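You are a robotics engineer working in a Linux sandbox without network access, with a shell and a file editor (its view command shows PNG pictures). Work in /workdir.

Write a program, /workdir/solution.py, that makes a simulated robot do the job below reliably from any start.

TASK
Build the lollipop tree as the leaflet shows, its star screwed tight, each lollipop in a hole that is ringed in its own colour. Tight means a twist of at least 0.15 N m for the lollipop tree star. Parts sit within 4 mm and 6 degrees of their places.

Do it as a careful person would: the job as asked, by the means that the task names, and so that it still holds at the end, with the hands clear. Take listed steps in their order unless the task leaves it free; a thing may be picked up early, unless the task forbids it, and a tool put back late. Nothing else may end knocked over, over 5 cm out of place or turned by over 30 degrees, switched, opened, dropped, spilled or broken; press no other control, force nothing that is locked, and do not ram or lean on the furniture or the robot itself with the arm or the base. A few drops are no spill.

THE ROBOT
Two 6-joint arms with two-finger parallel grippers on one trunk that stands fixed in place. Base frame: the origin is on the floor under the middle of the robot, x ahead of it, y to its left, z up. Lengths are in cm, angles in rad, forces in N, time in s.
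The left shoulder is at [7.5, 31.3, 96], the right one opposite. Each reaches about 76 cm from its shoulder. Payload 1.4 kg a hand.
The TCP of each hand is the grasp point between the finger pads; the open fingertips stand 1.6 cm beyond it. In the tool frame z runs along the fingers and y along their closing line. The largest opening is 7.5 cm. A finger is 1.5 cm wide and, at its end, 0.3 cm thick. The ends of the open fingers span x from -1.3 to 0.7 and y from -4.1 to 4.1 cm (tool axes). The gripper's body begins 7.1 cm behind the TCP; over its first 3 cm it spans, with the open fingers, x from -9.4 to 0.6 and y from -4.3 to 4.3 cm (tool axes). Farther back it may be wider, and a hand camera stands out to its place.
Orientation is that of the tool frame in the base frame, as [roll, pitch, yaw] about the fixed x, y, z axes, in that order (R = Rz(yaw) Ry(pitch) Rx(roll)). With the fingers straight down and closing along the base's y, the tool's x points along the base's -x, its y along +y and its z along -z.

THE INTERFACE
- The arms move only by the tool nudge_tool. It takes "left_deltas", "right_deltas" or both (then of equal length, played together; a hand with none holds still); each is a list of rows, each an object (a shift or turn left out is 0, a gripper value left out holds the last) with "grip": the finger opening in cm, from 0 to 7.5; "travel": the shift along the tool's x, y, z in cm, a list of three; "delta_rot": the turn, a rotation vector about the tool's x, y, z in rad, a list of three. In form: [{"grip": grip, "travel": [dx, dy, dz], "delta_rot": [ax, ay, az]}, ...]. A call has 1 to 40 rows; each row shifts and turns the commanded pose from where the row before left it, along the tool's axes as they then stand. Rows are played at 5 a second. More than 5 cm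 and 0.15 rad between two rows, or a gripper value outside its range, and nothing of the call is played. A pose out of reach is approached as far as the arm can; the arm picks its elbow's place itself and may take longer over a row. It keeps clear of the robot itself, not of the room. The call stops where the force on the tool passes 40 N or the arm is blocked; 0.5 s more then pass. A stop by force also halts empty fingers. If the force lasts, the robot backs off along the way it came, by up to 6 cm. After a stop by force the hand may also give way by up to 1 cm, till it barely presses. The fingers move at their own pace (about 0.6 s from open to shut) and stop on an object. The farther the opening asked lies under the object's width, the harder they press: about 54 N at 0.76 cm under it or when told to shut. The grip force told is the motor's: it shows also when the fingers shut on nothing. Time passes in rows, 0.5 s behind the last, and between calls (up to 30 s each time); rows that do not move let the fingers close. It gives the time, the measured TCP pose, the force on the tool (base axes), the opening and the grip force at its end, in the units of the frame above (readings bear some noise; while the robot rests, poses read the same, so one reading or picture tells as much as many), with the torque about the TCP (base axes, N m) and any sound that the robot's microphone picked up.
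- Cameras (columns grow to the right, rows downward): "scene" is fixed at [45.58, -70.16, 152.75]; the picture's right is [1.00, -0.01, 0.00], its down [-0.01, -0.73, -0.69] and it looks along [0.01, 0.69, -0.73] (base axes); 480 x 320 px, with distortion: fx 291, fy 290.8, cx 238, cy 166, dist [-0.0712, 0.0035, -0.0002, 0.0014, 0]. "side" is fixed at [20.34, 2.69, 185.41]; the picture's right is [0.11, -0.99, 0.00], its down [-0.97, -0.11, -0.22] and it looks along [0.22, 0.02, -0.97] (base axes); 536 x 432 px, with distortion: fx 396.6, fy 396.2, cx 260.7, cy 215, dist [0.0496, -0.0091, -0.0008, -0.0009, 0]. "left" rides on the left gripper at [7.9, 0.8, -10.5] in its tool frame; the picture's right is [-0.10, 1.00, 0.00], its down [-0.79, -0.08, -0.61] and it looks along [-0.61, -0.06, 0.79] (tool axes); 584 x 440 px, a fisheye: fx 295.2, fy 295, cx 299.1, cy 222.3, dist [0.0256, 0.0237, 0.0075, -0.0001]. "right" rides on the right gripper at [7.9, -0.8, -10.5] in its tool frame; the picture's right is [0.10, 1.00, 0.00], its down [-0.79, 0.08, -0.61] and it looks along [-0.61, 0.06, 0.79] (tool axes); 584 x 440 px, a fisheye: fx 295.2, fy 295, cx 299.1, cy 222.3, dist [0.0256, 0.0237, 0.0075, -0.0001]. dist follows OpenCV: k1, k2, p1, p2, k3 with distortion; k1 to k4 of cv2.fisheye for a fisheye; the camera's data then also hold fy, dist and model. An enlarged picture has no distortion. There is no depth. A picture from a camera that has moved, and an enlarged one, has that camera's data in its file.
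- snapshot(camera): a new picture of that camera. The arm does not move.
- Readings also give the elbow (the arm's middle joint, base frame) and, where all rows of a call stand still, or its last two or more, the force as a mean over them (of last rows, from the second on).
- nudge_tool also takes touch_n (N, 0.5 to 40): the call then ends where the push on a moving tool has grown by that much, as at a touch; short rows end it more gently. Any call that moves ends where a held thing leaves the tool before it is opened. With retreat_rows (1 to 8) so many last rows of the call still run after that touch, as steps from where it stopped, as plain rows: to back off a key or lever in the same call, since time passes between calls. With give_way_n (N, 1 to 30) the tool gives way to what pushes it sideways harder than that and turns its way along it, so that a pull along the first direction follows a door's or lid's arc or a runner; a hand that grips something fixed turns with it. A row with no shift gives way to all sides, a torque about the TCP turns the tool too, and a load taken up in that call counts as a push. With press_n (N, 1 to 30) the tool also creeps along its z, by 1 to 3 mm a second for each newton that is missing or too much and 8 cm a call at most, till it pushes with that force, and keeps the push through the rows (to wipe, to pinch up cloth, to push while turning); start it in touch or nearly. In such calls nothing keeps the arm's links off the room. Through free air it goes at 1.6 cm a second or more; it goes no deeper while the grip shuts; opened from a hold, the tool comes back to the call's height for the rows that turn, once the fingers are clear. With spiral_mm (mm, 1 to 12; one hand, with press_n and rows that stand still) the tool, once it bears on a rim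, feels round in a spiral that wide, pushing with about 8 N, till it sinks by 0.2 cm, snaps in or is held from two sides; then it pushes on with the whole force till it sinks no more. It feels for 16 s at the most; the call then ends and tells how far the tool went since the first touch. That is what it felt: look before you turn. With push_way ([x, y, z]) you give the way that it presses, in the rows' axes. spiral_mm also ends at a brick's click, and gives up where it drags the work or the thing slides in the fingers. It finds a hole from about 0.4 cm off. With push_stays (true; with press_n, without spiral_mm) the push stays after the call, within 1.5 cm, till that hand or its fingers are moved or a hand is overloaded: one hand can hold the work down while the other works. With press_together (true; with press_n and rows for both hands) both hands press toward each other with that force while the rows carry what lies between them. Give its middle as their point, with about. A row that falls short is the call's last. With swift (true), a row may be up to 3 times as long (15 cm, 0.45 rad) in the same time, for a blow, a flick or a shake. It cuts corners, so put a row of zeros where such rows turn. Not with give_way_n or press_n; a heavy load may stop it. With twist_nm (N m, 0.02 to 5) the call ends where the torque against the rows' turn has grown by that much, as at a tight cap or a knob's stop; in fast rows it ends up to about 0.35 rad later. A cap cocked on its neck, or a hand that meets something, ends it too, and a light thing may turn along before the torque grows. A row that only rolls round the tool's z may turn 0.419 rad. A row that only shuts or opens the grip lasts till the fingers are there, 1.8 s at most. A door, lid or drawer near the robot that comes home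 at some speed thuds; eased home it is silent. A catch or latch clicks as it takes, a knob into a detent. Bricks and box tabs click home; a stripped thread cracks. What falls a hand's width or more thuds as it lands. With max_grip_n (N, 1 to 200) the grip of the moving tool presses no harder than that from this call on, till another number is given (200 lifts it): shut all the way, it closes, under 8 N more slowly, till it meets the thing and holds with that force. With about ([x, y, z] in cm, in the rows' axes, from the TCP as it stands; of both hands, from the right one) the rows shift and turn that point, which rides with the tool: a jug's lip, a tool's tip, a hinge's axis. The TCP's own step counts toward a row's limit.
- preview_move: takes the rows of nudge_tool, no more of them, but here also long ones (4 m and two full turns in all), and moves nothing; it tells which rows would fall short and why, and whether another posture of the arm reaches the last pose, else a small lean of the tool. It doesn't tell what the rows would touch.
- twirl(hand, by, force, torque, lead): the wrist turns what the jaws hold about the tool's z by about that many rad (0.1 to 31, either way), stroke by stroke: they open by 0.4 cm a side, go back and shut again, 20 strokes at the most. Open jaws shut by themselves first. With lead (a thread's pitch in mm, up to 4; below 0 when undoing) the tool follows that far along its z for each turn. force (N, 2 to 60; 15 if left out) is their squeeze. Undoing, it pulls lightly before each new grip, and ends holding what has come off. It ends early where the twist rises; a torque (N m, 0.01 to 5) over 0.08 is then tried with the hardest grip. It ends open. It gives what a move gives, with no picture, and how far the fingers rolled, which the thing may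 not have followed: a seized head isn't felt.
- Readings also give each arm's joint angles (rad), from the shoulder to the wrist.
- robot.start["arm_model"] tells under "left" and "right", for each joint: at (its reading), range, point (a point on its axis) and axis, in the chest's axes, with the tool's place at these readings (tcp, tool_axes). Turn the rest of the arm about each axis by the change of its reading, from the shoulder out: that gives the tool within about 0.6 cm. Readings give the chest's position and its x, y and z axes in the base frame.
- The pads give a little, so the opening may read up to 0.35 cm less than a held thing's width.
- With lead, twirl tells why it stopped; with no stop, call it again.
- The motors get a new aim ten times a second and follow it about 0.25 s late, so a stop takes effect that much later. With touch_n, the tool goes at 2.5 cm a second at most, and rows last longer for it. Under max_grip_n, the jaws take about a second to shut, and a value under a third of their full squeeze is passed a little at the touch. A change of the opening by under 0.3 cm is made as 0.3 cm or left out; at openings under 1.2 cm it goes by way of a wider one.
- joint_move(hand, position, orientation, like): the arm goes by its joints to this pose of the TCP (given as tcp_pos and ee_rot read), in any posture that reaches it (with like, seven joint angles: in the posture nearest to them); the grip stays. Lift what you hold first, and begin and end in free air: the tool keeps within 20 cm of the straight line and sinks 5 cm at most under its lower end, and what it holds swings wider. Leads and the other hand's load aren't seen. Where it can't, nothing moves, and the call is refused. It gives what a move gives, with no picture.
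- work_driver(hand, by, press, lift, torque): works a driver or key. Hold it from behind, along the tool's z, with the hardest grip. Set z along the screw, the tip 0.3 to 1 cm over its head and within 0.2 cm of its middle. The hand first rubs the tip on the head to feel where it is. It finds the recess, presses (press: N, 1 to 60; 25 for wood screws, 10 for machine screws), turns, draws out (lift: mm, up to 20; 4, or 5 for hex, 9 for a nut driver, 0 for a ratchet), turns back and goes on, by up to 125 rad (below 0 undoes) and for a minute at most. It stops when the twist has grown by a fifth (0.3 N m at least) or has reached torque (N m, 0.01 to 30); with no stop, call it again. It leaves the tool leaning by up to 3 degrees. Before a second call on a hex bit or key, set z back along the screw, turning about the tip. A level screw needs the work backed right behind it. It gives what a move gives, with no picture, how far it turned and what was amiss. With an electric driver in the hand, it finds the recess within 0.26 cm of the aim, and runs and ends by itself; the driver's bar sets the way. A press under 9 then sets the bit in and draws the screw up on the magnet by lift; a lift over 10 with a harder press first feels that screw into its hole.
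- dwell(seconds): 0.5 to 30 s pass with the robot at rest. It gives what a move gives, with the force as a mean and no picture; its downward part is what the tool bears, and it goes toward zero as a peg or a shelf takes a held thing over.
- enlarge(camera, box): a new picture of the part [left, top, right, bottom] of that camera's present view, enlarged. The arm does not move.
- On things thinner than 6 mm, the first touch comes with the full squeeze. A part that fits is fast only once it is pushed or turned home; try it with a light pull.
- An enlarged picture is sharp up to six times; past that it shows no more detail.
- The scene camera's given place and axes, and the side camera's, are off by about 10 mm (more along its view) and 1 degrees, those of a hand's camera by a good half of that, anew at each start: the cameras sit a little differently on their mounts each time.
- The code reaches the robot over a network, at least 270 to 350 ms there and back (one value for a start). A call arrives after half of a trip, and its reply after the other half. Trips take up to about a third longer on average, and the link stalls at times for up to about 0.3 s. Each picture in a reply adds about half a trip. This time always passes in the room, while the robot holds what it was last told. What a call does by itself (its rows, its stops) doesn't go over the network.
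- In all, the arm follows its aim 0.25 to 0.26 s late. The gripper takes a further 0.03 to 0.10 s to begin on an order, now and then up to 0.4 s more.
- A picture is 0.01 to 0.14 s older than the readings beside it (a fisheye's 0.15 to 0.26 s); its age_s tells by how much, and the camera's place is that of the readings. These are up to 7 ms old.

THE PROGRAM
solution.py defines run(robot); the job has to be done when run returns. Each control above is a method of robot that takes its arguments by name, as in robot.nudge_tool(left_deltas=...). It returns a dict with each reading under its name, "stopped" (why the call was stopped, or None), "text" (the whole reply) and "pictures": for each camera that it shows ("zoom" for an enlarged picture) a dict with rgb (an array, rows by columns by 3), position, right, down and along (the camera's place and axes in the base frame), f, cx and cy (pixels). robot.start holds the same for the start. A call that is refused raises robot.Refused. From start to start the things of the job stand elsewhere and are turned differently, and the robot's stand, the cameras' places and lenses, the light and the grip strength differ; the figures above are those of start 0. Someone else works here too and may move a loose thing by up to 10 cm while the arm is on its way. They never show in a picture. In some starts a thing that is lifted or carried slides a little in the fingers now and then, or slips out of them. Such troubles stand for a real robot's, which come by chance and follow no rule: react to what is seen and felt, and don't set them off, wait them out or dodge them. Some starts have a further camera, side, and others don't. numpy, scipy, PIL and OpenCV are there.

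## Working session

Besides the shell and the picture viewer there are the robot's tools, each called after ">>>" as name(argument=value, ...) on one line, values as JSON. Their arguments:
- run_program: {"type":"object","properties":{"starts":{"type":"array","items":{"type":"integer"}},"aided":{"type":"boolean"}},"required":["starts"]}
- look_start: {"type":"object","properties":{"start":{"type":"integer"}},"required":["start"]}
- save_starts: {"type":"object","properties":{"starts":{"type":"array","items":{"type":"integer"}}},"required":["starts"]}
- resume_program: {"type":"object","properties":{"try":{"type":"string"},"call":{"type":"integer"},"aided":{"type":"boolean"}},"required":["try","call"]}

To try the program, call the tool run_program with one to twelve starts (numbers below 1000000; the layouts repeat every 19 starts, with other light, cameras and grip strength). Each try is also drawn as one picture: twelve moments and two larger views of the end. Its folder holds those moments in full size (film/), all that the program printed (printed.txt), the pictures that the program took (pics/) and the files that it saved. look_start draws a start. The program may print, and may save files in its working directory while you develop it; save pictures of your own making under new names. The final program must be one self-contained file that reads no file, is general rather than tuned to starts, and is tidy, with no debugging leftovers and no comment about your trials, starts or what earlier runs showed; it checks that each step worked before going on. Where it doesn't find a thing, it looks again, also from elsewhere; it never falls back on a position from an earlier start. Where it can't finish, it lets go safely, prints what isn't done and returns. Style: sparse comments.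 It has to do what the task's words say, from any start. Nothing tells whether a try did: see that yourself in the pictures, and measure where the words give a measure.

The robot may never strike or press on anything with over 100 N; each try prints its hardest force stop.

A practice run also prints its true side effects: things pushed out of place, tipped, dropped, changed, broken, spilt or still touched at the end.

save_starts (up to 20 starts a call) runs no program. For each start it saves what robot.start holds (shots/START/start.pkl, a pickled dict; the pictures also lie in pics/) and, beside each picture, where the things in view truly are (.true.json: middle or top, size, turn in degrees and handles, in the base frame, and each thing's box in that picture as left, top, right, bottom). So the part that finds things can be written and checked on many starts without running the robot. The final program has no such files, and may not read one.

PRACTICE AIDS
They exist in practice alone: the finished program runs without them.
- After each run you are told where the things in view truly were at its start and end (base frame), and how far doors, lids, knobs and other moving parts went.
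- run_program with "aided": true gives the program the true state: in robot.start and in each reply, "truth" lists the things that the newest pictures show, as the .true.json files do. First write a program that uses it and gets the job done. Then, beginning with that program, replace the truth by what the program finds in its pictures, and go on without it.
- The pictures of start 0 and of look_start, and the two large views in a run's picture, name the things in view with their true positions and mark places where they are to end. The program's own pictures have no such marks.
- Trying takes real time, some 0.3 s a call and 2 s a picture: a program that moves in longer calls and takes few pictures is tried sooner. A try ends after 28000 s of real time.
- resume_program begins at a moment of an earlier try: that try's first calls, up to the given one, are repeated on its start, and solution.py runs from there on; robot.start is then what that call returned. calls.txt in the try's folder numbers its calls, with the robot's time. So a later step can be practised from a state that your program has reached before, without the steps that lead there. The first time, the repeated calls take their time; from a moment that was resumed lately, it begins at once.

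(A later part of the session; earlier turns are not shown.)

```bash
cd /workdir && cat dev/p1.py dev/p3.py dev/p4.py
```

```text
"""Builds the lollipop tree with two arms, guided by the hand cameras. Lengths are in cm."""
import itertools

import cv2
import numpy as np
from scipy import ndimage
from scipy.optimize import least_squares
from scipy.spatial.distance import cdist
from scipy.spatial.transform import Rotation

PI = np.pi
X, Y, Z = np.eye(3)


class Trouble(Exception):
    """A step did not work."""


class Lost(Trouble):
    """A thing is not where it was taken to be."""

    def __init__(self, thing):
        super().__init__(f'the {thing.name} got lost')
        self.thing = thing


class Shifted(Trouble):
    """The tree has moved."""


# ---------------------------------------------------------------- geometry

def norm(v):
    return np.linalg.norm(v, axis=-1)


def unit(v):
    return np.asarray(v, float) / (norm(v)[..., None] + 1e-12)


def pose(p=(0, 0, 0), R=np.eye(3)):
    p = np.asarray(p, float)
    T = np.zeros(np.broadcast_shapes(p.shape[:-1], R.shape[:-2]) + (4, 4))
    T[..., :3, :3], T[..., :3, 3], T[..., 3, 3] = R, p, 1
    return T


def turn(axis, angle=1.0):
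    v = np.asarray(angle, float)[..., None] * axis
    return pose(R=Rotation.from_rotvec(v.reshape(-1, 3)).as_matrix().reshape(v.shape[:-1] + (3, 3)))


def rotvec(T):
    return Rotation.from_matrix(T[..., :3, :3]).as_rotvec()


def twist(x):
    return pose(x[..., :3]) @ turn(x[..., 3:6])


def inv(T):
    R = np.swapaxes(T[..., :3, :3], -1, -2)
    return pose(-(R @ T[..., :3, 3:])[..., 0], R)


def at(T):
    return T[..., :3, 3]


def axis(T, k=2):
    return T[..., :3, k]


def carry(T, points):
    return np.asarray(points, float) @ np.swapaxes(T[..., :3, :3], -1, -2) + at(T)[..., None, :]


def frame(p, z, x=(0.9, 0.31, 0.17)):
    z = unit(z)
    y = unit(np.cross(z, x))
    return pose(p, np.stack(np.broadcast_arrays(np.cross(y, z), y, z), -1))


def angle(a, b):
    return np.arccos(np.clip(np.sum(unit(a) * unit(b), -1), -1, 1))


def wrap(a, period=2 * PI):
    return (a + period / 2) % period - period / 2


def grid(*values):
    return [g.ravel() for g in np.meshgrid(*values, indexing='ij')]


def circle(n, radius=1.0, z=0.0, start=0.0):
    a = start + np.arange(n) * 2 * PI / n
    return np.c_[radius * np.cos(a), radius * np.sin(a), np.full(n, z)]


def tube(radius, z0, z1, n=32):
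    return np.r_[circle(n, radius, z0), circle(n, radius, z1)]


def brick(xs, ys, zs):
    return np.array(list(itertools.product(xs, ys, zs)), float)


def beads(a, b, r0, r1, n):
    """A row of n spheres (x, y, z, radius) from a to b."""
    return np.linspace([*a, r0], [*b, r1], n)


def spheres(T, local):
    moved = carry(T, local[:, :3])
    return np.concatenate([moved, np.broadcast_to(local[:, 3:], moved.shape[:-1] + (1,))], -1)


def directions(n):
    k = np.arange(n) + 0.5
    z = 1 - 2 * k / n
    return np.c_[np.sqrt(1 - z * z) * np.cos(2.39996 * k), np.sqrt(1 - z * z) * np.sin(2.39996 * k), z]


# ---------------------------------------------------------------- kinematics

UPPER, FORE, WRIST, HAND = 26.4, (24.5, 0, 6.0), 7.4, (4.4, 0, 16.63)
LOW = np.array([-2.0, -1.53, 0.56, -1.535, -1.535, -2.059])
HIGH = np.array([2.0, 2.05, 3.05, 1.535, 1.535, 2.059])
BACKLASH = np.array([0.0019, 0, 0, 0, 0.0007, 0.0003])
FINGER = np.vstack([beads((low + r, r, z), (0.65 - r, r, z), r, r, n) for z, low, r, n in (
    (1.45, -0.75, 0.17, 4), (1.0, -1.15, 0.21, 4), (0.5, -1.55, 0.25, 4), (-0.1, -2.05, 0.31, 4),
    (-0.9, -2.7, 0.46, 4), (-1.9, -3.6, 0.7, 3), (-3.1, -4.9, 0.95, 3), (-4.5, -6.3, 1.25, 3), (-6, -9.3, 1.35, 5))])
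PALM = np.vstack([beads((-8.3, y, -8), (-0.5, y, -8), 1.2, 1.2, n) for y, n in ((-3.2, 5), (-1.1, 2), (1.1, 2), (3.2, 5))]
                 + [beads((-4.4, 0, -10.5), (-4.4, 0, -16.6), 3.7, 3.7, 3), beads((0.5, 0, -11.6), (5.5, 0, -11.6), 1, 1, 3), [[-8.2, 0, -10.2, 1.5]]])


def hand(width):
    """Spheres that fill the gripper at an opening."""
    finger = FINGER + [0, width / 2, 0, 0]
    return np.vstack([finger, finger * [1, -1, 1, 1], PALM])


def links(q):
    """Frames of upper arm, forearm, wrist, wrist yoke and tool, seen from the shoulder."""
    q = np.moveaxis(q, -1, 0)
    upper = turn(Z, q[0]) @ pose(2 * X) @ turn(Y, q[1])
    fore = upper @ pose(UPPER * Z) @ turn(Y, q[2] - PI / 2)
    wrist = fore @ pose(FORE) @ turn(Y, q[3])
    yoke = wrist @ pose(WRIST * X) @ turn(Z, q[4]) @ turn(Y, PI / 2)
    return upper, fore, wrist, yoke, yoke @ turn(Z, q[5]) @ pose(HAND)


def solve(T):
    """Joint angles for tool poses seen from the shoulder; nan out of reach."""
    w = at(T @ pose(-np.array(HAND)))
    q0 = np.arctan2(w[..., 1], w[..., 0])
    Q = turn(Z, -q0) @ T
    z = axis(Q)
    q4, pitch = np.arcsin(np.clip(z[..., 1], -1, 1)), np.arctan2(-z[..., 2], z[..., 0])
    M = inv(turn(Y, pitch) @ turn(Z, q4) @ turn(Y, PI / 2)) @ Q
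    r, h = norm(w[..., :2]) - 2 - WRIST * np.cos(pitch), w[..., 2] + WRIST * np.sin(pitch)
    d = np.hypot(r, h)
    c = (UPPER ** 2 + d ** 2 - np.dot(FORE, FORE)) / (2 * UPPER * d)
    q1 = np.arctan2(r, h) - np.arccos(np.where(np.abs(c) < 1, c, np.nan))
    slope = np.arctan2(UPPER * np.cos(q1) - h, r - UPPER * np.sin(q1)) + np.arctan2(FORE[2], FORE[0])
    return np.stack([q0, q1, slope - q1 + PI / 2, pitch - slope, q4, np.arctan2(M[..., 1, 0], M[..., 0, 0])], -1)


def leeway(q):
    return np.nan_to_num(np.minimum(q - LOW, HIGH - q), nan=-1).min(-1)


# ---------------------------------------------------------------- pictures

def camera_pose(picture):
    R = np.array([picture['right'], picture['down'], picture['along']], float).T
    return pose(picture['position'], Rotation.from_matrix(R).as_matrix())


class View:
    """A hand camera's picture with the joint angles it was taken at."""

    def __init__(self, arm, picture):
        self.arm, self.width, self.rgb = arm, arm.width, picture['rgb']
        self.f = np.array([picture['f'], picture.get('fy', picture['f'])])
        self.c = np.array([picture['cx'], picture['cy']])
        self.k = picture['dist'] if picture.get('model') == 'fisheye' else None
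        self.q = arm.read_joints(camera_pose(picture) @ inv(arm.mount), arm.motors) + arm.slack
        self.cache, self.others = {}, np.zeros((0, 4))
        self.place()

    def place(self):
        self.tool = self.arm.fk(self.q)
        self.T = self.tool @ self.arm.eye

    def bend(self, t):
        return t * np.polyval([*self.k[::-1], 1], t * t)

    def pixel(self, c):
        if self.k is None:
            return c[..., :2] / np.maximum(c[..., 2:], 1e-3) * self.f + self.c
        r = norm(c[..., :2]) + 1e-9
        return c[..., :2] * (self.bend(np.arctan2(r, c[..., 2])) / r)[..., None] * self.f + self.c

    def project(self, points):
        return self.pixel((np.asarray(points, float) - at(self.T)) @ self.T[:3, :3])

    def sight(self, px):
        xy = (np.asarray(px, float) - self.c) / self.f
        if self.k is None:
            return unit(np.concatenate([xy, np.ones_like(xy[..., :1])], -1))
        table = np.linspace(0, 1.6, 800)
        t = np.interp(norm(xy), self.bend(table), table)[..., None]
        return np.concatenate([unit(xy) * np.sin(t), np.cos(t)], -1)

    def ray(self, px):
        return self.sight(px) @ self.T[:3, :3].T

    def on_level(self, px, z):
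        d = self.ray(px)
        return at(self.T) + d * ((z - self.T[2, 3]) / np.minimum(d[..., 2:], -1e-3))

    def sample(self, image, px, outside=0.0):
        px = np.asarray(px, np.float32)
        flat = px.reshape(-1, 2)
        padded = np.resize(flat, (len(flat) // 1024 + 1, 1024, 2))
        out = cv2.remap(image, padded, None, cv2.INTER_LINEAR, borderValue=(outside,) * 4)
        return out.reshape((-1,) + image.shape[2:])[:len(flat)].reshape(px.shape[:-1] + image.shape[2:])

    def kept(self, key, make):
        if key not in self.cache:
            self.cache[key] = np.asarray(make(), np.float32)
        return self.cache[key]

    @property
    def smooth(self):
        return self.kept('smooth', lambda: cv2.GaussianBlur(self.rgb.astype(np.float32), (0, 0), 0.7) + 2)

    @property
    def tone(self):
        """Red-blue and green-magenta log chroma and log brightness, relative to the base's white."""
        mix = np.array([[1, 0, -1], [-0.5, 1, -0.5], [1 / 3, 1 / 3, 1 / 3]]).T
        return self.kept('tone', lambda: np.log(self.smooth / self.arm.white) @ mix)


# ---------------------------------------------------------------- arms

EMPTY = 0.1


class Arm:
    def __init__(self, robot, name):
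        self.robot, self.name = robot, name
        start = robot.start
        model = start['arm_model'][name]
        self.shoulder = np.array([*model['point'][0][:2], model['point'][1][2]]) + start['chest position']
        self.side = np.sign(self.shoulder[1])
        self.rest = np.array([0.35 * self.side, -0.45, 1.95, 1.2, 0, 0])
        self.error, self.slack, self.motors = np.zeros(17), np.zeros(6), np.zeros(6)
        self.white = np.full(3, 190.0)
        self.load, self.hold, self.grasp, self.held_width = None, None, None, 0
        self.idle_twist = [0.1]
        self.read(start)
        self.aim = self.motors
        self.mount = inv(self.reading) @ camera_pose(start['pictures'][name])
        self.lens = View(self, start['pictures'][name])

    def read(self, reply):
        self.reading = pose(reply[self.name + '_tcp_pos'], Rotation.from_euler('xyz', reply[self.name + '_ee_rot']).as_matrix())
        told = np.delete(reply[self.name + '_joint angles'], 2) - [0, 0, 0, 0, PI / 2, 0]
        before, self.motors = self.motors, self.read_joints(self.reading, told * [-self.side, 1, 1, 1, self.side, -self.side])
        self.slack = np.clip(self.slack + before - self.motors, -BACKLASH, BACKLASH)
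        self.q = self.motors + self.slack
        self.width = reply[self.name + '_grip_width']
        self.force = np.array(reply[self.name + '_ft_force'])
        self.torque = np.array(reply[self.name + '_torque'])
        self.stopped = reply['stopped']
        if self.load:
            self.load.T = self.T @ inv(self.hold)

    def read_joints(self, T, q):
        """The joint angles near q that suit the finer reading of the tool's pose."""
        for _ in range(2):
            M = inv(pose(self.shoulder) @ links(q + 1e-5 * np.eye(7, 6, -1))[-1]) @ T
            miss = np.c_[at(M), 15 * rotvec(M)]
            J = (miss[0] - miss[1:]) / 1e-5
            q = q + np.linalg.solve(J @ J.T + 4 * np.eye(6), J @ miss[0])
        return q

    @property
    def root(self):
        return pose(self.shoulder) @ twist(np.r_[self.error[12:], 0])

    def links(self, q):
        return self.root @ np.array(links(q + self.error[:6]))

    def fk(self, q):
        return self.links(q)[-1]

    def ik(self, T):
        return solve(inv(self.root) @ T) - self.error[:6]

    @property
    def T(self):
        return self.fk(self.q)

    @property
    def bias(self):
        """The shift from where the tool is to where it is told to be."""
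        return pose(at(self.fk(self.aim)) - at(self.T))

    @property
    def eye(self):
        return self.mount @ twist(self.error[6:12])

    def gripper(self, width):
        return np.vstack([hand(width), [*carry(self.eye, [-1.3 * Z])[0], 2.2]])

    def body(self, q, width=None, load=None):
        """Spheres that fill the arm from the elbow on, and whether the hand keeps clear of the arm itself."""
        upper, fore, wrist, yoke, tool = self.links(q)
        limb = np.concatenate([spheres(fore, beads((0, 0, 2), FORE, 5.5, 4.5, 6)), spheres(wrist, beads((0, 0, 0), (4, 0, 0), 4.5, 4, 2))], -2)
        gripper = spheres(tool, self.gripper(self.width if width is None else width))
        root = spheres(upper, beads((0, 0, -4), UPPER * Z, 7, 5, 6))
        apart = lambda a, b: (norm(a[..., None, :3] - b[..., None, :, :3]) - a[..., None, 3] - b[..., None, :, 3]).min((-1, -2))
        camera, bulk = gripper[..., -1:, :], spheres(tool, np.array([[0, 0, 0, 4], [-4.4, 0, -7, 5.5]]))
        clear = (apart(limb, camera) > 0.6) & (apart(root, np.concatenate([camera, bulk], -2)) > 4)
        clear &= ((at(yoke) - self.shoulder) * axis(turn(Z, q[..., 0]), 0)).sum(-1) > 10
        parts = [limb, spheres(yoke, beads((-5, 0, 0), (-7.5, 0, 0), 4, 4, 2)), gripper]
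        return np.concatenate(parts + ([] if load is None else [spheres(tool, load)]), -2), clear

    def rows(self, start, end, pace):
        """Joint angles and rows that lead the commanded pose straight through joint space."""
        fine = np.linspace(start, end, 25)
        T = links(fine)[-1]
        step = inv(T[:-1]) @ T[1:]
        cost = np.max([norm(at(step)) / 4.5, norm(rotvec(step)) / 0.135, np.abs(np.diff(fine, axis=0)).max(1) / 0.2], 0)
        cost = np.r_[0, np.cumsum(cost + 1e-9)] / pace
        share = np.interp(np.linspace(0, cost[-1], int(cost[-1]) + 2), cost, np.linspace(0, 1, 25))
        q = start + share[:, None] * (end - start)
        T = links(q)[-1]
        return [(a, {'travel': at(s).tolist(), 'delta_rot': rotvec(s).tolist()}) for a, s in zip(q[1:], inv(T[:-1]) @ T[1:])]

    def play(self, path, pace=1.0, width=None, preview=False, **options):
        """Follows a path of joint angles at a pace for each leg; False if the robot stopped on the way."""
        steps = [s for a, b, p in zip([self.aim, *path], path, np.broadcast_to(pace, len(path))) for s in self.rows(a, b, p)]
        if width is not None and not self.load:
            steps[0][1]['grip'] = float(width)
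        for k in range(0, len(steps), 40):
            aims, rows = zip(*steps[k:k + 40])
            order = {self.name + '_deltas': list(rows)}
            if preview and 'every row is in reach' not in (told := self.robot.preview_move(**order)['text']):
                LOG('   preview', told[:300], self.aim, aims[-1])  #D
                return False
            self.read(self.robot.nudge_tool(**order, **options))
            if np.abs(aims[-1] - self.motors).max() > 0.15:
                self.stopped = self.stopped or 'astray'
            self.aim = self.motors if self.stopped else aims[-1]
            LOG('   stop', self.name, self.stopped[:140], at(self.T), self.force, self.width) if self.stopped else 0  #D
            if self.load and self.width < 0.55 * self.held_width:
                self.held_width = self.width
                raise Lost(self.load)
            if self.stopped:
                return False
        return True

    def slide(self, T, speed=4.0, **options):
        """Leads the tool in a straight line to a pose, at a speed in cm/s."""
        start = self.fk(self.aim)
        way, swing = at(T) - at(start), rotvec(T @ inv(start))
        share = np.linspace(0, 1, int(max(norm(way), 15 * norm(swing)) / (0.2 * speed)) + 2)[1:, None]
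        path = self.ik(pose(at(start) + share * way) @ turn(share * swing) @ pose(R=start[:3, :3]))
        if leeway(path).min() < -0.02:
            raise Trouble(f'the {self.name} arm cannot go straight on')
        return self.play(list(path), **options)

    def retreat(self, way):
        """Shifts the hand as far along the way as the arm allows."""
        path = self.ik(pose(np.linspace(0, 1, int(norm(way)) + 2)[1:, None] * way) @ self.fk(self.aim))
        path = list(itertools.takewhile(lambda q: leeway(q) > -0.05, path))
        if path:
            self.play(path)

    def back_off(self, distance):
        self.retreat(-distance * axis(self.T))

    def settle(self, T, point, within, tries=6):
        """Corrects the aim till a point of the tool is near its place in pose T; gives the offset between aim and T."""
        for _ in range(tries):
            off = (carry(T, [point]) - carry(self.T, [point]))[0]
            if norm(off * [1, 1, 0.6]) < within:
                break
            self.slide(pose(0.6 * off * min(1, 0.6 / norm(off))) @ self.fk(self.aim))
        return pose(at(self.fk(self.aim)) - at(T))

    def grip(self, width, force=200):
        self.read(self.robot.nudge_tool(**{self.name + '_deltas': [{'grip': float(width)}]}, max_grip_n=force))
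        return self.width

    def snapshot(self):
        return View(self, self.robot.snapshot(camera=self.name)['pictures'][self.name])

    def zoom(self, points, margin=1.0):
        """An enlarged picture that holds the points with a margin around them."""
        c = carry(inv(self.T @ self.eye), np.reshape(points, (-1, 3)))
        px = self.lens.pixel(c)
        size = np.array(self.lens.rgb.shape[1::-1])
        half = np.clip(np.ptp(px, axis=0).max() / 2 + margin * self.lens.f[0] / norm(c).min(), 45, size[1] / 2 - 1)
        middle = np.clip((px.min(0) + px.max(0)) / 2, half, size - half)
        box = np.r_[middle - half, middle + half].astype(int).tolist()
        reply = self.robot.enlarge(camera=self.name, box=box)
        return View(self, reply['pictures']['zoom'])


# ---------------------------------------------------------------- obstacles and paths

FAR = 3.0


class Solid:
    """A box or an upright cylinder with half sizes, grown by pad."""

    def __init__(self, T, half, pad=0.0, cylinder=False):
        self.T, self.half, self.pad, self.cylinder = T, np.array(half, float), pad, cylinder

    def moved(self, T):
        return Solid(T @ self.T, self.half, self.pad, self.cylinder)

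    def distance(self, points):
        local = np.abs((points - at(self.T)) @ self.T[:3, :3])
        out = np.stack([norm(local[..., :2]), local[..., 2]], -1) - self.half[1:] if self.cylinder else local - self.half
        return norm(np.maximum(out, 0)) + np.minimum(out.max(-1), 0) - self.pad


def block(low, high):
    return Solid(pose(np.add(low, high) / 2), np.subtract(high, low) / 2)


def drum(radius, z0, z1):
    return Solid(pose((z0 + z1) / 2 * Z), (radius, radius, (z1 - z0) / 2), cylinder=True)


def post(z0, z1):
    return block((-SQUARE / 2, -SQUARE / 2, z0), (SQUARE / 2, SQUARE / 2, z1))


SOLIDS = {
    'lollipop': [Solid(pose(), (0, 0, 0), BALL), drum(STICK, -TIP, 0)],
    'trunk': [drum(1.5, 0, BODY), post(-PEG, SHAFT), drum(0.3, SHAFT, ROD)],
    'tier': [drum(6, 0, DISC), drum(1.65, 0, HUB)],
    'bead': [drum(1.4, 0, BEAD)],
    'star': [drum(1.4, 0, 1.5), drum(0.9, 1.5, 2.75), drum(1.3, -0.56, 0.56).moved(pose(3.26 * Z) @ turn(X, PI / 2))]
            + [block((-0.2, -0.56, 0), (0.2, 0.56, 2.2)).moved(pose(3.26 * Z) @ turn(Y, k * 2 * PI / 5)) for k in range(5)],
}
FILLING = {
    'lollipop': np.vstack([[0, 0, 0, BALL], beads((0, 0, -1.6), (0, 0, 0.25 - TIP), 0.35, 0.25, 11)]),
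    'trunk': np.vstack([beads((0, 0, 1.2), (0, 0, BODY - 1.2), 1.6, 1.6, 6), beads((0, 0, -0.8), (0, 0, SHAFT - 0.8), 0.85, 0.85, 11),
                        beads((0, 0, SHAFT), (0, 0, ROD - 0.3), 0.35, 0.35, 6)]),
    'tier': np.vstack([np.c_[np.r_[circle(24, 5.1, 0.93), circle(12, 3.3, 0.93)], np.full(36, 1.0)], [0, 0, 1.5, 1.65]]),
    'bead': np.c_[tube(0.7, 0.7, BEAD - 0.7, 6), np.full(12, 0.75)],
    'star': np.vstack([np.c_[circle(6, 0.7, 0.75), np.full(6, 0.75)], [[0, 0, 3.26, 1.1]],
                       [[1.7 * np.sin(a), 0, 3.26 + 1.7 * np.cos(a), 0.65] for a in np.arange(5) * 2 * PI / 5]]),
}


def solids_of(thing, T=None):
    return [s.moved(thing.T if T is None else T) for s in SOLIDS[thing.kind]]


def gaps(balls, solids, others=None):
    """For each sphere, the gap to the nearest solid or other sphere, up to FAR."""
    flat = np.nan_to_num(balls.reshape(-1, 4))
    gap = np.full(len(flat), FAR)
    low, high = (flat[:, :3] - flat[:, 3:] - FAR).T.copy(), (flat[:, :3] + flat[:, 3:] + FAR).T.copy()
    lowest, highest = low.min(1, initial=np.inf), high.max(1, initial=-np.inf)

    def near(a, b):
        if (a > highest).any() or (b < lowest).any():
            return []
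        k = np.flatnonzero((low[2] < b[2]) & (low[1] < b[1]) & (high[1] > a[1]))
        return k[(low[0, k] < b[0]) & (high[0, k] > a[0]) & (high[2, k] > a[2])]

    for solid in solids:
        extent = np.abs(solid.T[:3, :3]) @ solid.half + solid.pad
        k = near(at(solid.T) - extent, at(solid.T) + extent)
        if len(k):
            gap[k] = np.minimum(gap[k], solid.distance(flat[k, :3]) - flat[k, 3])
    for group in [] if others is None else np.array_split(others, len(others) // 12 + 1):
        k = near((group[:, :3] - group[:, 3:]).min(0), (group[:, :3] + group[:, 3:]).max(0))
        if len(k):
            gap[k] = np.minimum(gap[k], (cdist(flat[k, :3], group[:, :3]) - group[:, 3]).min(1) - flat[k, 3])
    return gap.reshape(balls.shape[:-1])


class Room:
    """The two arms among the things and fixtures that are known."""

    def __init__(self, robot):
        self.arms = [Arm(robot, 'left'), Arm(robot, 'right')]
        self.random = np.random.default_rng(0)
        level = self.arms[0].shoulder[2]
        self.stand = [block((-30, -44, level - 16), (17.7, 44, level - 6)), block((-12, -7, level - 6), (6, 7, level + 90))]
        self.fixtures, self.things = [], []

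    def other(self, arm):
        return self.arms[arm is self.arms[0]]

    def solids(self, skip=()):
        return self.stand + self.fixtures + [s for t in self.things if not t.holder and t not in skip for s in solids_of(t)]

    def carried(self, arm):
        return spheres(inv(arm.hold), FILLING[arm.load.kind]) if arm.load else None

    def clearance(self, arm, q, width=None, skip=(), load='as held', alone=False):
        """The smallest gap around the arm at joint angles q; negative where they can't be taken."""
        q = np.asarray(q)
        gap = np.full(q.shape[:-1], -9.0)
        valid = leeway(q) > 0
        body, clear = arm.body(q[valid].reshape(-1, 6), width, self.carried(arm) if isinstance(load, str) else load)
        other = self.other(arm)
        others = None if alone else other.body(other.q, load=None if other.load in skip else self.carried(other))[0]
        gap[valid] = np.where(clear, gaps(body, self.solids(skip), others).min(-1), -1)
        return gap

    def route(self, arm, goal, width=None, direct=True, margin=1.5):
        """Joint angles that lead to the goal with room to spare, or None."""
        width = arm.width if arm.load else max(arm.width, width or 0)
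        ends = np.array([arm.q, goal])
        tight = self.clearance(arm, ends, width) - 0.15
        marks = lambda q: carry(arm.fk(q), [[0, 0, 1], [9, 0, -11], [-9, 0, -7]])

        def free(a, b):
            a, b = np.broadcast_arrays(np.atleast_2d(a), np.atleast_2d(b))
            good = np.ones(len(a), bool)
            count = int(np.abs(b - a).max() / 0.035) + 3
            for offset in range(3):
                if good.any():
                    q = a[good] + (b - a)[good] * np.linspace(0, 1, count)[offset::3, None, None]
                    away = norm(marks(q)[..., None, :, :] - marks(ends)).max(-1)
                    good[good] = (self.clearance(arm, q, width) > np.minimum((tight + 0.15 * away).min(-1), margin)).all(0)
            return good

        if direct and free(*ends)[0]:
            return [goal]
        length = lambda a, b: np.abs(b - a).max(-1) + 0.3 * norm(b - a)
        trees = [[(0.0, [q])] for q in ends]
        for scatter in (0.2, 0.4, 0.8, 0.3, 0.6, 1.0):
            via = ends[0] + self.random.random((150, 1)) * (goal - ends[0]) + self.random.normal(0, scatter, (150, 6)) * [0.6, 0.6, 0.6, 1, 1, 1.5]
            raised = [arm.ik(pose([dx, 0, dz]) @ arm.fk(q)) for q in ends for dx in (0, -6) for dz in (4, 9, 15)]
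            via = np.vstack([via, *raised, arm.rest]) if direct and scatter == 0.2 else via
            via = via[(self.clearance(arm, via, width) > margin) & (leeway(via) > 0.03)]
            via = via[np.argsort(length(ends[0], via) + length(via, goal))][:50]
            for batch in np.array_split(via, len(via) // 10 + 1) if len(via) else []:
                grown = []
                for tree in trees:
                    tips, far = np.array([path[-1] for _, path in tree]), np.array([far for far, _ in tree])
                    onward = length(tips[:, None], batch)
                    nearest = np.argmin(onward + 0.6 * far[:, None], 0)
                    grown.append({k: (far[n] + onward[n, k], tree[n][1] + [batch[k]])
                                  for k, (n, good) in enumerate(zip(nearest, free(tips[nearest], batch))) if good})
                    tree += grown[-1].values()
                for k in sorted(set(grown[0]) & set(grown[1]), key=lambda k: grown[0][k][0] + grown[1][k][0]):
                    return grown[0][k][1][1:] + grown[1][k][1][-2::-1]
        return None

    def go(self, arm, goal, width=None):
        if not self.reach(arm, goal, width):
            raise Trouble(f'the {arm.name} arm finds no way')

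    def reach(self, arm, goal, width=None, polite=True):
        """Takes the arm to joint angles, if need be after the other arm has withdrawn; False if it doesn't get there."""
        direct = True
        for attempt in range(4 * (leeway(goal) > 0)):
            path = self.route(arm, goal, width, direct)
            if path is None and attempt == 0 and polite:
                self.park(self.other(arm))
                continue
            if path is None:
                LOG('   no route', arm.name, arm.q, goal, self.clearance(arm, [arm.q, goal]))  #D
                break
            ease = path[-1] + ([arm.q, *path][-2] - path[-1]) * min(0.5, 0.05 / (np.abs([arm.q, *path][-2] - path[-1]).max() + 1e-6))
            if arm.play([*path[:-1], ease, path[-1]], [1.0] * len(path) + [0.35], width, preview=True):
                off = norm(at(arm.T) - at(arm.fk(arm.aim)))
                LOG('   go', arm.name, len(path), at(arm.T), 'off', off) if off > 0.7 else 0  #D
                arm.aim = arm.aim + (arm.motors - arm.aim) * (1 if off > 1.2 else 0.2)
                if off < 2.5:
                    return True
            direct = False
        return False

    def park(self, arm):
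        if np.abs(arm.q - arm.rest).max() > 0.1:
            self.reach(arm, arm.rest, polite=False)

    def lookouts(self, arm, targets, near, far, count=1500, width=7.5):
        """Joint angles from which the arm's camera looks down at one of the targets."""
        rays = unit(np.c_[self.random.uniform(-0.7, 1.3, count), self.random.uniform(-1.2, 1.2, count), -np.ones(count)])
        eyes = np.atleast_2d(targets)[np.arange(count) % len(np.atleast_2d(targets))] - rays * self.random.uniform(near, far, (count, 1))
        q = arm.ik(frame(eyes, rays) @ turn(Z, self.random.uniform(-PI, PI, count)) @ turn(X, -0.33) @ inv(arm.eye))
        q = q[leeway(q) > 0.06]
        return q[self.clearance(arm, q, width) > 1.6]

    def look(self, arm):
        view = arm.snapshot()
        other = self.other(arm)
        view.others = other.body(other.q)[0]
        return view
```

```bash
cd /workdir && cat dev/p7.py dev/dbg.py dev/e9.py; cat lg.sh; head -60 runs/035*/log.txt | cut -c1-220
```

```text
# ---------------------------------------------------------------- handling

SQUEEZE = {'lollipop': 200, 'trunk': 200, 'tier': 200, 'bead': 35, 'star': 35}
LEAN = {'lollipop': [1.43, 1.43, 1.2, 0.95], 'trunk': [PI / 2], 'tier': [0], 'bead': [0, PI], 'star': [0, 1.79]}


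class Hands(Planner):
    def sight(self, arm, thing, more=np.zeros((0, 3)), margin=2.2):
        view = arm.zoom(np.r_[carry(thing.T, FILLING[thing.kind][:, :3]), more], margin)
        other = self.other(arm)
        view.others = other.body(other.q)[0]
        return view

    def spot(self, arm, thing, views, doubt=1.0):
        """Corrects a thing's pose from a new picture, which joins the views; False if it isn't there."""
        views.append(self.sight(arm, thing))
        pivot, sway = pose(MIDDLE[thing.kind] * Z), 0.1 if thing.holder else 0 if thing.upright else 0.04
        spread = doubt * np.array([0.25, 0.25, 0.25, 0.06, 0.06, 0.1 if SYMMETRY[thing.kind] < 5 else 1e-3])
        spread[3:] = 1e-3 if thing.kind == 'lollipop' else spread[3:]
        rolls = [0, 0.5, -0.5] if thing.kind == 'trunk' and len(views) == 1 else [0]
        T, quality = locate(views, thing, thing.T @ turn(Z, rolls), spread, pivot, sway)
        if quality < 0.4:
            del views[:-1]
            shifts = carry(frame(0 * Z, thing.middle - at(views[0].T)), circle(7, 0.8))
            T, quality = locate(views, thing, [T, *pose(shifts) @ thing.T], spread, pivot, sway)
        LOG('   spot', thing.name, at(T) - at(thing.T), np.degrees(rotvec(T @ inv(thing.T))), 'q', quality); SHOT(views[-1], 'spot', (thing.pieces, T))  #D
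        seen = quality > 0.35 and angle(axis(T), axis(thing.T)) < 0.45
        if seen:
            thing.T = T
        return seen

    def check_hold(self, arm, view=None):
        """Measures how the load sits in the hand."""
        thing = arm.load
        view = view or self.sight(arm, thing)
        expected, pivot = view.tool @ inv(arm.hold), arm.hold @ pose(arm.grasp.point)
        spread = np.array([0.2, 0.1, 0.2, 0.08, 0.15, 0.08])
        spread[3:] = 1e-3 if arm.grasp.zone == 'ball' else spread[3:]
        T, quality = locate([view], thing, [expected], spread, pivot, 0.15)
        if quality < 0.41:
            wide = self.sight(arm, thing, margin=5.5)
            swung = expected @ pivot @ turn(Y, [0, 0.25, -0.25, 0.5, -0.5, 0.8, -0.8]) @ inv(pivot)
            slid = pose(0.8 * np.array([Z, -Z, axis(T), -axis(T)])) @ expected
            other, better = locate([wide], thing, [*swung[:1 if arm.grasp.zone == 'ball' else None], *slid], spread, pivot, 0.6)
            if better > quality + 0.05:
                T, quality, view = other, better, wide
        LOG('   hold', thing.name, at(inv(view.tool) @ T), axis(inv(view.tool) @ T), 'moved', at(inv(view.tool) @ T) - at(inv(arm.hold)), np.degrees(angle(axis(T), axis(expected))), 'q', quality); SHOT(view, 'hold', (thing.pieces, T))  #D
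        if quality < 0.22:
            raise Lost(thing)
        arm.hold = inv(T) @ view.tool
        thing.T = arm.T @ inv(arm.hold)

    def take(self, arm, thing, grasp, G, opening, views):
        """Closes the hand, which stands back from the grasp, on the thing."""
        near = G @ pose(-2.5 * Z)
        roomy = self.clearance(arm, arm.ik(thing.T @ near), 4, [thing]) > 0.4
        arm.slide(arm.bias @ thing.T @ near, 6, width=max(opening, 4 * roomy))
        if not self.spot(arm, thing, views, 0.5) and not thing.holder:
            arm.back_off(BACK - 2.5)
            return False
        bias = arm.settle(thing.T @ near, grasp.point, 0.15, 3)
        arm.grip(opening)
        arm.slide(bias @ thing.T @ G, 3)
        arm.settle(thing.T @ G, grasp.point, 0.12, 2)
        LOG('   take', arm.name, grasp.zone, 'off', at(inv(thing.T @ G) @ arm.T), np.degrees(rotvec(inv(thing.T @ G) @ arm.T)))  #D
        return self.close(arm, thing, grasp, G, opening)

    def close(self, arm, thing, grasp, G, opening):
        hold = G @ pose(at(inv(thing.T @ G) @ arm.T) * [1, 0, 1])
        width = arm.grip(0, SQUEEZE[thing.kind])
        LOG('   width', width, grasp.width, arm.robot.last[arm.name + '_finger_force'])  #D
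        if not max(grasp.width - 0.45, EMPTY) < width < grasp.width + 0.35:
            arm.grip(max(opening, width + 0.4))
            arm.back_off(BACK)
            return False
        if thing.holder:
            thing.holder.load = None
        thing.holder, arm.load, arm.grasp, arm.hold, arm.held_width = arm, thing, grasp, hold, width
        return True

    def let_go(self, arm, spare, back=5.0):
        if arm.load:
            arm.load.holder, arm.load = None, None
        arm.grip(max(arm.width + spare, 1.3))
        arm.back_off(back)

    def pick(self, thing, outlook):
        for arm in self.arms:
            if arm.load:
                self.set_aside(arm)
        for _ in range(4):
            cost, arm, grasp, G, opening = self.best_pick(thing, outlook)
            if cost >= NEVER:
                raise Trouble(f'the {thing.name} is out of reach')
            LOG('pick', thing.name, cost, arm.name, grasp.zone, at(thing.T), 'axis in tool', axis(inv(G)), opening, arm.robot.clock)  #D
            self.park(self.other(arm))
            planned, views = thing.T @ G, []
            if not self.reach(arm, arm.ik(planned @ pose(-BACK * Z)), 5.0):
                thing.failures.append(planned)
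                continue
            if not self.spot(arm, thing, views):
                thing.failures.append(planned)
                raise Lost(thing)
            change = inv(planned) @ thing.T @ G
            if norm(at(change)) < 0.5 and norm(rotvec(change)) < 0.1:
                thing.failures.append(planned)
                if self.take(arm, thing, grasp, G, opening, views):
                    arm.retreat(4 * Z)
                    return self.check_hold(arm)
        raise Trouble(f'the {thing.name} was missed')

    def hand_over(self, giver, q, grasp, G):
        thing, taker = giver.load, self.other(giver)
        LOG('hand over', thing.name, 'to', taker.name, grasp.zone, 'axis in tool', axis(inv(G)), at(giver.fk(q)), giver.robot.clock)  #D
        self.park(taker)
        self.go(giver, q)
        self.check_hold(giver)
        self.go(taker, taker.ik(thing.T @ G @ pose(-BACK * Z)), 5.0)
        views = []
        if not self.spot(taker, thing, views):
            views.clear()
        if not self.take(taker, thing, grasp, G, grasp.width + 1.6, views):
            raise Trouble(f'the {thing.name} was not passed on')
        self.let_go(giver, 1.2)
        self.check_hold(taker)
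        self.park(giver)

    def set_aside(self, arm, outlook=None):
        """Lays the load on a free part of the mat, if an outlook is given where it is best taken up again."""
        thing, count = arm.load, 8000
        corner, filling = np.r_[self.mat_size - 4.5, 0], FILLING[thing.kind]
        rolls = self.random.choice(spins(SYMMETRY[thing.kind]), count)
        P = turn(Z, self.random.uniform(-PI, PI, count)) @ turn(X, self.random.choice(LEAN[thing.kind], count)) @ rolls
        lowest = (carry(P, filling[:, :3])[..., 2] - filling[:, 3]).min(1)
        P = self.mat @ pose(self.random.uniform(-corner, corner, (count, 3)) + (0.15 - lowest)[:, None] * Z) @ P
        P = P[(strain(arm.ik(P @ arm.hold)) < 2) & (axis(P @ arm.hold)[:, 2] < -0.2)]
        balls = spheres(P, filling)
        room = np.minimum(gaps(balls, [s for s in self.solids() if s not in self.fixtures[:2]]).min(1),
                          (self.mat_size - np.abs(carry(inv(self.mat), balls[..., :3])[..., :2])).min((1, 2)) - 1)
        stages = [(0 * Z, back, arm.width + 1) for back in (0, 2.5, 5)] + [(4 * Z, 0, arm.width)]
        fall = (at(P)[:, 2] - self.floor - 1.6).clip(0) * (thing.kind == 'lollipop')
        cost = self.trial(arm, P @ arm.hold, stages, [thing], 0.3) + pinch(room / 3) + 0.02 * norm(at(P) - at(thing.T)) + 4 * fall
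        best = np.argsort(cost)[:min(8, (cost < NEVER).sum())]
        for k in best if outlook else ():
            cost[k] += min(self.best_pick(Thing(thing.kind, P[k]), outlook)[0], 50)
        self.park(self.other(arm))
        for k in sorted(best, key=cost.__getitem__):
            LOG('set aside', thing.name, at(P[k]), axis(P[k]), cost[k])  #D
            if self.reach(arm, arm.ik(pose(4 * Z) @ P[k] @ arm.hold)):
                arm.slide(arm.bias @ P[k] @ arm.hold, 3)
                thing.failures = []
                self.let_go(arm, 1.0)
                if fall[k] > 0.5:
                    raise Lost(thing)
                return
        raise Trouble(f'there is no room for the {thing.name}')

    def best_setting(self, arm, place):
        """Cost and tool pose for setting the load in its place as it is held."""
        T, cost = (a[0, :, 0] for a in self.settings(arm, arm.load, [arm.hold], arm.width, [place]))
        cost = cost + 0.1 * np.nan_to_num(np.abs(arm.ik(T) - arm.q).max(-1))
        return cost.min(), T[np.argmin(cost)]

    def bring(self, thing, place, outlook):
        """Gets the thing into a hand that can set it in its place; gives the tool's pose there."""
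        least = min(cost.min() for cost in outlook.values())
        for step in range(7):
            if not thing.holder:
                self.pick(thing, outlook)
            arm = thing.holder
            cost, T = self.best_setting(arm, place)
            LOG('setting', cost, arm.grasp.finish, 'least', least)  #D
            if 1.5 * cost + arm.grasp.finish < least + 7 + 2 * step:
                return T
            meeting = self.best_meeting(arm, outlook, least + REGRASP)
            if meeting:
                self.hand_over(arm, *meeting)
            else:
                self.set_aside(arm, outlook)
        raise Trouble(f'the {thing.name} cannot be turned the right way')
import pickle, time, os, io, types
np.set_printoptions(precision=2, suppress=True, linewidth=170)
CALLS = [0]
OFF = os.environ.get('OFF')
def LOG(*a):
    a = [round(float(x), 2) if isinstance(x, (float, np.floating)) else x for x in a]
    if OFF: print(*a)
    else:
        with open('log.txt', 'a') as f: print(CALLS[0], *a, file=f)
_G = globals()
class _P(pickle.Pickler):
    def persistent_id(self, o):
        if type(o).__name__ in ('Robot', 'Spy'): return 'robot'
        if isinstance(o, type) and _G.get(o.__name__) is o and o.__module__ == __name__: return 'class:' + o.__name__
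        if isinstance(o, dict) and 'smooth' in o: return 'cache'
class _U(pickle.Unpickler):
    robot = None
    def persistent_load(self, k):
        return self.robot if k == 'robot' else {} if k == 'cache' else _G[k[6:]]
def SAVE(name, obj):
    if OFF: return
    with open(name + '.pkl', 'wb') as f: _P(f).dump(obj)
def LOAD(path, robot=None):
    u = _U(open(path, 'rb')); u.robot = robot
    return u.load()
class Spy:
    def __init__(self, robot):
        self.r = robot; self.start = robot.start; self.Refused = robot.Refused; self.truth = robot.start.get('truth'); self.clock = 0
    def __getattr__(self, name):
        def call(**kw):
            CALLS[0] += 1
            r = getattr(self.r, name)(**kw)
            if r.get('truth'): self.truth = r['truth']
            self.clock = r.get('clock', self.clock); self.last = r
            for k in r:
                if 'sound' in k or 'heard' in k: LOG('   SOUND', k, r[k])
            return r
        return call
KEEP = 1
def SHOT(v, tag, *shapes):
    if OFF: return
    im = v.rgb.copy(); os.makedirs('dbg', exist_ok=True)
    if KEEP: SAVE(f'dbg/{CALLS[0]:04d}_{tag}', (v, shapes))
    for pieces, T in shapes:
        p, n, px, w = edges(v, pieces, T, .1)
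        for a, b in zip(v.project(carry(T, p)), w):
            cv2.circle(im, tuple(int(round(c)) for c in a), 1, (0, 255, 0) if b > .25 else (255, 0, 0), -1)
    cv2.putText(im, f'{CALLS[0]} {tag}', (5, 30), 0, 1, (255, 255, 0), 2)
    os.makedirs('dbg', exist_ok=True); cv2.imwrite(f'dbg/{CALLS[0]:04d}_{tag}.jpg', im[..., ::-1])
def REVIVE(path, robot, cls):
    robot = Spy(robot); t, *rest = LOAD(path, robot); t.__class__ = cls
    for a in t.arms: a.robot = robot; a.read(robot.start); a.__dict__.setdefault('idle_twist', [.1])
    for x in t.things: x.failures = []; x.label = x.colour if x.kind == 'lollipop' else x.kind; x.pieces = Thing(x.kind, x.T, x.colour if x.kind == 'lollipop' else None).pieces
    level = t.arms[0].shoulder[2]; t.stand = [block((-30, -44, level - 16), (17.7, 44, level - 6)), block((-12, -7, level - 6), (6, 7, level + 90))]
    t.refused = robot.Refused; t.__dict__.setdefault('slots', []); t.__dict__.setdefault('last_seen', {})
    return t
def TRUTH(robot, thing):
    L = [x for x in robot.truth or [] if thing.name.split()[0] in x['name']]
    x = min(L, key=lambda x: norm(at(thing.T) - x['centre'])) if L else None
    return x and (x['centre'], x['tilt'], x['yaw'])


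def run(robot):
    robot = Spy(robot)  #D
    job = Job(robot)
    try:
        job.build()
    except (Trouble, robot.Refused) as trouble:
        print('Stopped:', trouble)
    job.withdraw()
#!/bin/bash
# lg.sh RUN a b
awk -v a=$2 -v b=$3 '$1>=a && $1<=b' runs/$1/log.txt | cut -c1-${4:-190} | sed 's/  */ /g; s/\[ /[/g'
0 pick orange lollipop 11.3 right ball [42.23 33.15 83.23] axis in tool [-0.75  0.5  -0.43] 4.22 0
5    spot orange lollipop [-0.15  0.25  0.2 ] [ 0.  0. -0.] q 0.78
7    spot orange lollipop [ 0.01 -0.04  0.  ] [ 0.  0. -0.] q 0.53
12    take right ball off [ 0.03  0.   -0.12] [-0.18 -0.35  0.01]
13    width 2.51 2.62 52.0
15    hold orange lollipop [-0.22  0.05  1.08] [-0.62  0.51 -0.59] moved [0.02 0.05 0.11] 11.59 q 0.57
15 setting 0.54 1000.0 least 0.72
15 hand over orange lollipop to left stick axis in tool [ 0.97  0.   -0.26] [32.02 29.26 91.11] 349.0
17    go right 2 [31.26 28.58 85.09] off 6.1
19    go right 2 [32.05 29.7  96.44] off 5.35
22    hold orange lollipop [-0.18  0.04  1.11] [-0.36  0.57 -0.74] moved [ 0.04 -0.01  0.03] 18.03 q 0.65
25    spot orange lollipop [ 0.11  0.52 -0.44] [0.18 0.41 0.09] q 0.62
27    spot orange lollipop [-0.02  0.1   0.07] [-0.1  -0.08 -0.01] q 0.64
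31    take left stick off [ 0.04 -0.02  0.03] [-0.33  0.19 -0.32]
32    width 0.25 0.38 52.4
35       evidence 2.4
36       evidence 1.93
36    hold orange lollipop [ 4.59  0.01 -0.65] [ 0.98 -0.02 -0.22] moved [-0.1   0.01  0.13] 2.66 q 0.4
38 setting 1000.02 1000.0 least 0.72
38 hand over orange lollipop to right ball axis in tool [-0.15  0.5  -0.85] [35.28 24.67 90.46] 388.8
41       evidence 2.14
42       evidence 2.01
42    hold orange lollipop [ 4.6   0.01 -0.63] [ 0.97  0.01 -0.23] moved [ 0.01 -0.    0.02] 1.99 q 0.4
45    spot orange lollipop [-0.1  -0.08  0.23] [-2.25  0.68 -1.07] q 0.83
47    spot orange lollipop [-0.06 -0.09  0.04] [-0.05  0.42 -0.  ] q 0.85
54    take right ball off [-0.06 -0.08 -0.13] [-0.11 -0.41 -0.01]
55    width 2.51 2.62 52.1
58    hold orange lollipop [-0.1   0.02  0.89] [-0.17  0.5  -0.85] moved [ 0.04  0.02 -0.14] 1.02 q 0.57
60 setting 0.3 0.36 least 0.72
63       to [0.05 0.17 0.9 ] tip [-0.01  0.18  1.06] tilt [ 0.31  0.08 -0.07] F [-5.4 -2.4 -0.2]
64    hold orange lollipop [-0.14 -0.01  0.96] [-0.17  0.5  -0.85] moved [-0.04 -0.03  0.07] 0.59 q 0.78
64    tree [ 0.08 -0.05  0.01] [-0.    0.    0.05] q 0.01
```

```bash
cd /workdir && ls runs/035*/ ; sed -n 1,30p runs/035*/calls.txt | cut -c1-260; awk '$1>=187 && $1<=210' runs/033_start5/log.txt | cut -c1-160 | head; ls runs | tail -12; ls
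```

```text
calls.txt
dbg
film
film.png
log.txt
pics
printed.txt
solution.py
1 0.3 s preview_move
2 2.3 s nudge_tool
3 2.7 s preview_move
4 4.8 s nudge_tool
5 5.2 s preview_move
6 8.8 s nudge_tool
7 9.2 s snapshot
8 10.1 s preview_move
9 11.8 s nudge_tool
10 12.1 s snapshot
11 12.8 s preview_move
12 14.5 s nudge_tool
13 14.8 s snapshot
14 15.5 s preview_move
15 17.9 s nudge_tool
16 18.4 s snapshot
17 19.0 s preview_move
18 21.5 s nudge_tool
19 21.9 s snapshot
20 22.7 s preview_move
21 24.9 s nudge_tool
22 25.3 s snapshot
23 26.0 s preview_move
24 30.6 s nudge_tool
25 30.9 s snapshot
26 31.9 s preview_move
27 34.0 s nudge_tool
28 34.4 s snapshot
29 35.2 s preview_move
30 37.7 s nudge_tool
187    spot tier [0.   0.04 0.16] [-0.35 -0.1   0.22] q 0.96
187    left [-0.    0.05  0.16] [-0.    0.01  1.  ] ([43.5, 7.0, 86.5], 0, 0.0) 317.0
187 FILLED tier [ 0.    0.   10.75] 317.0
187 pick red lollipop 2.48 left ball [48.64 45.54 83.13] axis in tool [-0.13 -0.64 -0.75] 4.22 317.0
190    spot red lollipop [-0.01  0.23  0.09] [ 0. -0. -0.] q 0.84
192    spot red lollipop [ 0.04 -0.02 -0.02] [ 0. -0.  0.] q 0.72
197    take left ball off [ 0.01 -0.05 -0.  ] [-0.   -0.05  0.02]
198    width 2.51 2.62 52.3
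200    hold red lollipop [-0.08  0.08  0.95] [-0.15 -0.66 -0.74] moved [0.13 0.08 0.04] 1.79 q 0.45
200 setting 0.29 0.64 least 1.0
028_start4
028_start5
029_start4
030_start4
031_start4
032_start4
033_start0
033_start15
033_start2
033_start5
034_start5
035_start5
R0.pkl
R1.pkl
a.png
b.png
balls0.pkl
balls1.pkl
build.sh
cal
conv.py
dev
dev_ctx4
ed.py
kin.py
land.pkl
lg.sh
lib.py
lol.pkl
m0.png
m1.png
mkst.py
mont.py
mt.py
o0.txt
o1.txt
o2.txt
pics
res.pkl
rings.pkl
runs
sh.py
shots
solution.py
st
start0
sv
t.py
t1.py
t2.py
t3.py
t4.py
t5.py
t6.py
t7.py
tl.py
```

```bash
cd /workdir && export OMP_NUM_THREADS=1 OPENBLAS_NUM_THREADS=1; ls runs/035*/dbg | head -20; cat sh.py; cat tl.py; python sh.py 035_start5 5,7,15,22 400 4
```

```text
0005_spot.jpg
0005_spot.pkl
0007_spot.jpg
0007_spot.pkl
0015_hold.jpg
0015_hold.pkl
0022_hold.jpg
0022_hold.pkl
0025_spot.jpg
0025_spot.pkl
0027_spot.jpg
0027_spot.pkl
0036_hold.jpg
0036_hold.pkl
0042_hold.jpg
0042_hold.pkl
0045_spot.jpg
0045_spot.pkl
0047_spot.jpg
0047_spot.pkl
import sys,glob,cv2,numpy as np
# sh.py run spec [size] [cols]   spec = a-b[:tag] or list a,b,c
r=glob.glob(f'runs/{sys.argv[1]}')[0];n=int(sys.argv[3]) if len(sys.argv)>3 else 400;c=int(sys.argv[4]) if len(sys.argv)>4 else 4
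spec,_,tag=sys.argv[2].partition(':')
def want(f):
    k=int(f.split('/')[-1][:4])
    return tag in f.split('/')[-1] and any(int(s.split('-')[0])<=k<=int(s.split('-')[-1]) for s in spec.split(','))
I=[cv2.resize(cv2.imread(f),(n,n),interpolation=cv2.INTER_AREA) for f in sorted(glob.glob(r+'/dbg/*.jpg')) if want(f)]
c=min(c,len(I));I+=[I[0]*0]*(-len(I)%c);cv2.imwrite('a.png',np.vstack([np.hstack(I[k:k+c]) for k in range(0,len(I),c)]))
import os,glob,sys;os.environ['OFF']='1';exec(open('lib.py').read())
from PIL import Image
BX={0:48,1:43,2:53,3:48,4:48,5:43,6:38,7:48,8:38,9:43,10:38,11:43,13:48,14:48,15:48,16:43,17:43,18:43}
def nominal(s): s%=19;return np.array([BX[s],{2:-3}.get(s,7 if s in(1,3,5,6,7,14,17,18) else 2),77.2])
def tdir(x):
    t,y=np.radians([x['tilt'],x['yaw']]);return np.array([np.sin(t)*np.cos(y),np.sin(t)*np.sin(y),np.cos(t)])
SETS=[0,1,2,5,9,10,11,14,17]
def ortho(vs,z,xs,ys,img=lambda v:v.smooth):
    P=np.stack([*np.meshgrid(xs,ys,indexing='ij'),np.full((len(xs),len(ys)),z)],-1)
    L=[]
    for a in {v.arm for v in vs}:
        own=[v for v in vs if v.arm is a]
        free=ndimage.binary_erosion(np.max([v.rgb.mean(-1) for v in own],0)>.5*a.white.mean(),iterations=3).astype(np.float32)
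        for v in own:
            px=v.project(P);o=v.sample(img(v),px);o[(v.sample(free,px)<.99)|(v.ray(px)[...,2]>-.5)]=np.nan;L.append(o)
    return np.array(L)
def draw(v,pieces,T,im=None,reach=.1,s=1):
    if im is None: im=cv2.resize(v.rgb,None,fx=s,fy=s)
    p,n,px,w=edges(v,pieces,T,reach)
    for a,b in zip(v.project(carry(T,p)),w):
        cv2.circle(im,tuple(int(round((c+.5)*s-.5)) for c in a),1,(0,255,0) if b>.25 else (255,0,0),-1)
    return im
def mont(ims,n,name='a.png',size=None):
    if size: ims=[cv2.resize(i,size,interpolation=cv2.INTER_AREA) for i in ims]
    ims=list(ims)+[np.zeros_like(ims[0])]*(-len(ims)%n)
    Image.fromarray(np.vstack([np.hstack(ims[k:k+n]) for k in range(0,len(ims),n)])).save(name)
def tri(vs,pxs):
    D=[v.ray(np.array(p,float)) for v,p in zip(vs,pxs)];M=[np.eye(3)-np.outer(d,d) for d in D]
    return np.linalg.solve(sum(M),sum(m@at(v.T) for m,v in zip(M,vs)))
def getset(s):
    A,V,tr,T=LOAD(f'cal/cal{s}.pkl');vs=[v for t,v in V if t!='tips']
    for v in vs:v.place()
    return A,vs,tr,T,T@pose(-nominal(s)-[.7,0,0])
def check(things,tr,W):
    tr=list(tr)
    for t in things:
        if t is None: print('  MISSING');continue
        T=inv(W)@t.T;c=at(T)+axis(T)*{'lollipop':-3.1,'trunk':6.4,'tier':1.55,'bead':1.3,'star':2.7}[t.kind]
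        m=[x for x in tr if t.name.split()[0] in x['name'] and norm(c-x['centre'])<4]
        e=c-m[0]['centre'] if m else None;tl=np.degrees(angle(axis(T),Z))
        if m: tr.remove(m[0])
        if e is None or norm(e)>.8 or abs(tl-m[0]['tilt'])>8 or getattr(t,'quality',1)<.35: print('  ',t.name,c,'err',e,'tilt',round(tl),m and m[0]['tilt'],'q',round(getattr(t,'quality',1),2),getattr(t,'n',''))
    print('  unmatched',[(x['name'],x['centre']) for x in tr])
import warnings;warnings.filterwarnings('ignore')
ALL=[s for s in range(19) if os.path.exists(f'sv/{s}.pkl')]
def getsv(s):
    t,tr=LOAD(f'sv/{s}.pkl');return t,tr,t.base@pose(-nominal(s)-[.7,0,0])
PAL=np.array([(220,30,30),(255,140,0),(0,180,0),(30,60,255),(140,50,200),(255,150,200),(0,200,200),(255,255,0),(170,120,50),(220,190,140),(255,255,255),(90,110,130),(140,140,140),(30,30,30),(90,50,10),(0,0,0)],np.uint8)
def crop(v,p,r,im=None,n=200):
    E=frame(at(v.T),p-at(v.T),axis(v.T,0));d=norm(p-at(v.T));g=np.linspace(-r,r,n)
    px=v.project(carry(E,np.stack([*np.meshgrid(g,g),np.full((n,n),d)],-1)))
    return v.sample(v.rgb if im is None else im,px)
def nearest(vs,p,k):
    ok=[v for v in vs if v.sample(unhidden(v),v.project(p[None]))[0]>.5 and (p-at(v.T))@axis(v.T)>0]
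    return sorted(ok,key=lambda v:norm(at(v.T)-p))[:k]
def tpos(tr,W,name): return [carry(W,[x['centre']])[0] for x in tr if name in x['name']]

def getst(s):
    t,tr=LOAD(f'st/{s}.pkl');t.__class__=globals().get('Job',Turner);level=t.arms[0].shoulder[2]
    t.stand[0]=block((-30, -44, level - 16), (17.7, 44, level - 6))
    for y in t.things: y.failures=[];y.pieces=Thing(y.kind,y.T,y.colour if y.kind=='lollipop' else None).pieces
    return t,tr
def desc(g):
    M=inv(g.G);a=axis(M);return f'{g.zone} sl{np.degrees(np.arctan2(-a[0],-a[2])):.0f} sk{np.degrees(np.arcsin(a[1])):.0f} h{carry(g.G,[g.point])[0,2]:.1f} d{g.point[2]}'
def paint(v,T,tag='',n=380,r=5.0,pc=None):
    im=v.rgb.copy();S=2;im=cv2.resize(im,None,fx=S,fy=S,interpolation=cv2.INTER_CUBIC)
    p,_,_=silhouette(v,[('x',GLOBE),('x',tube(STICK,-TIP,-NECK,24))],T)
    P=(v.project(carry(T,p))+.5)*S-.5
    for a in P: cv2.circle(im,tuple(int(round(c)) for c in a),2,(0,255,0),-1)
    lo,hi=P.min(0),P.max(0);c=(lo+hi)/2;h=max((hi-lo).max()/2*1.25,100)
    im=cv2.resize(cv2.getRectSubPix(im,(int(2*h),int(2*h)),tuple(c)),(n,n),interpolation=cv2.INTER_AREA)
    cv2.putText(im,tag,(4,16),0,.5,(255,255,0),1);return im
```

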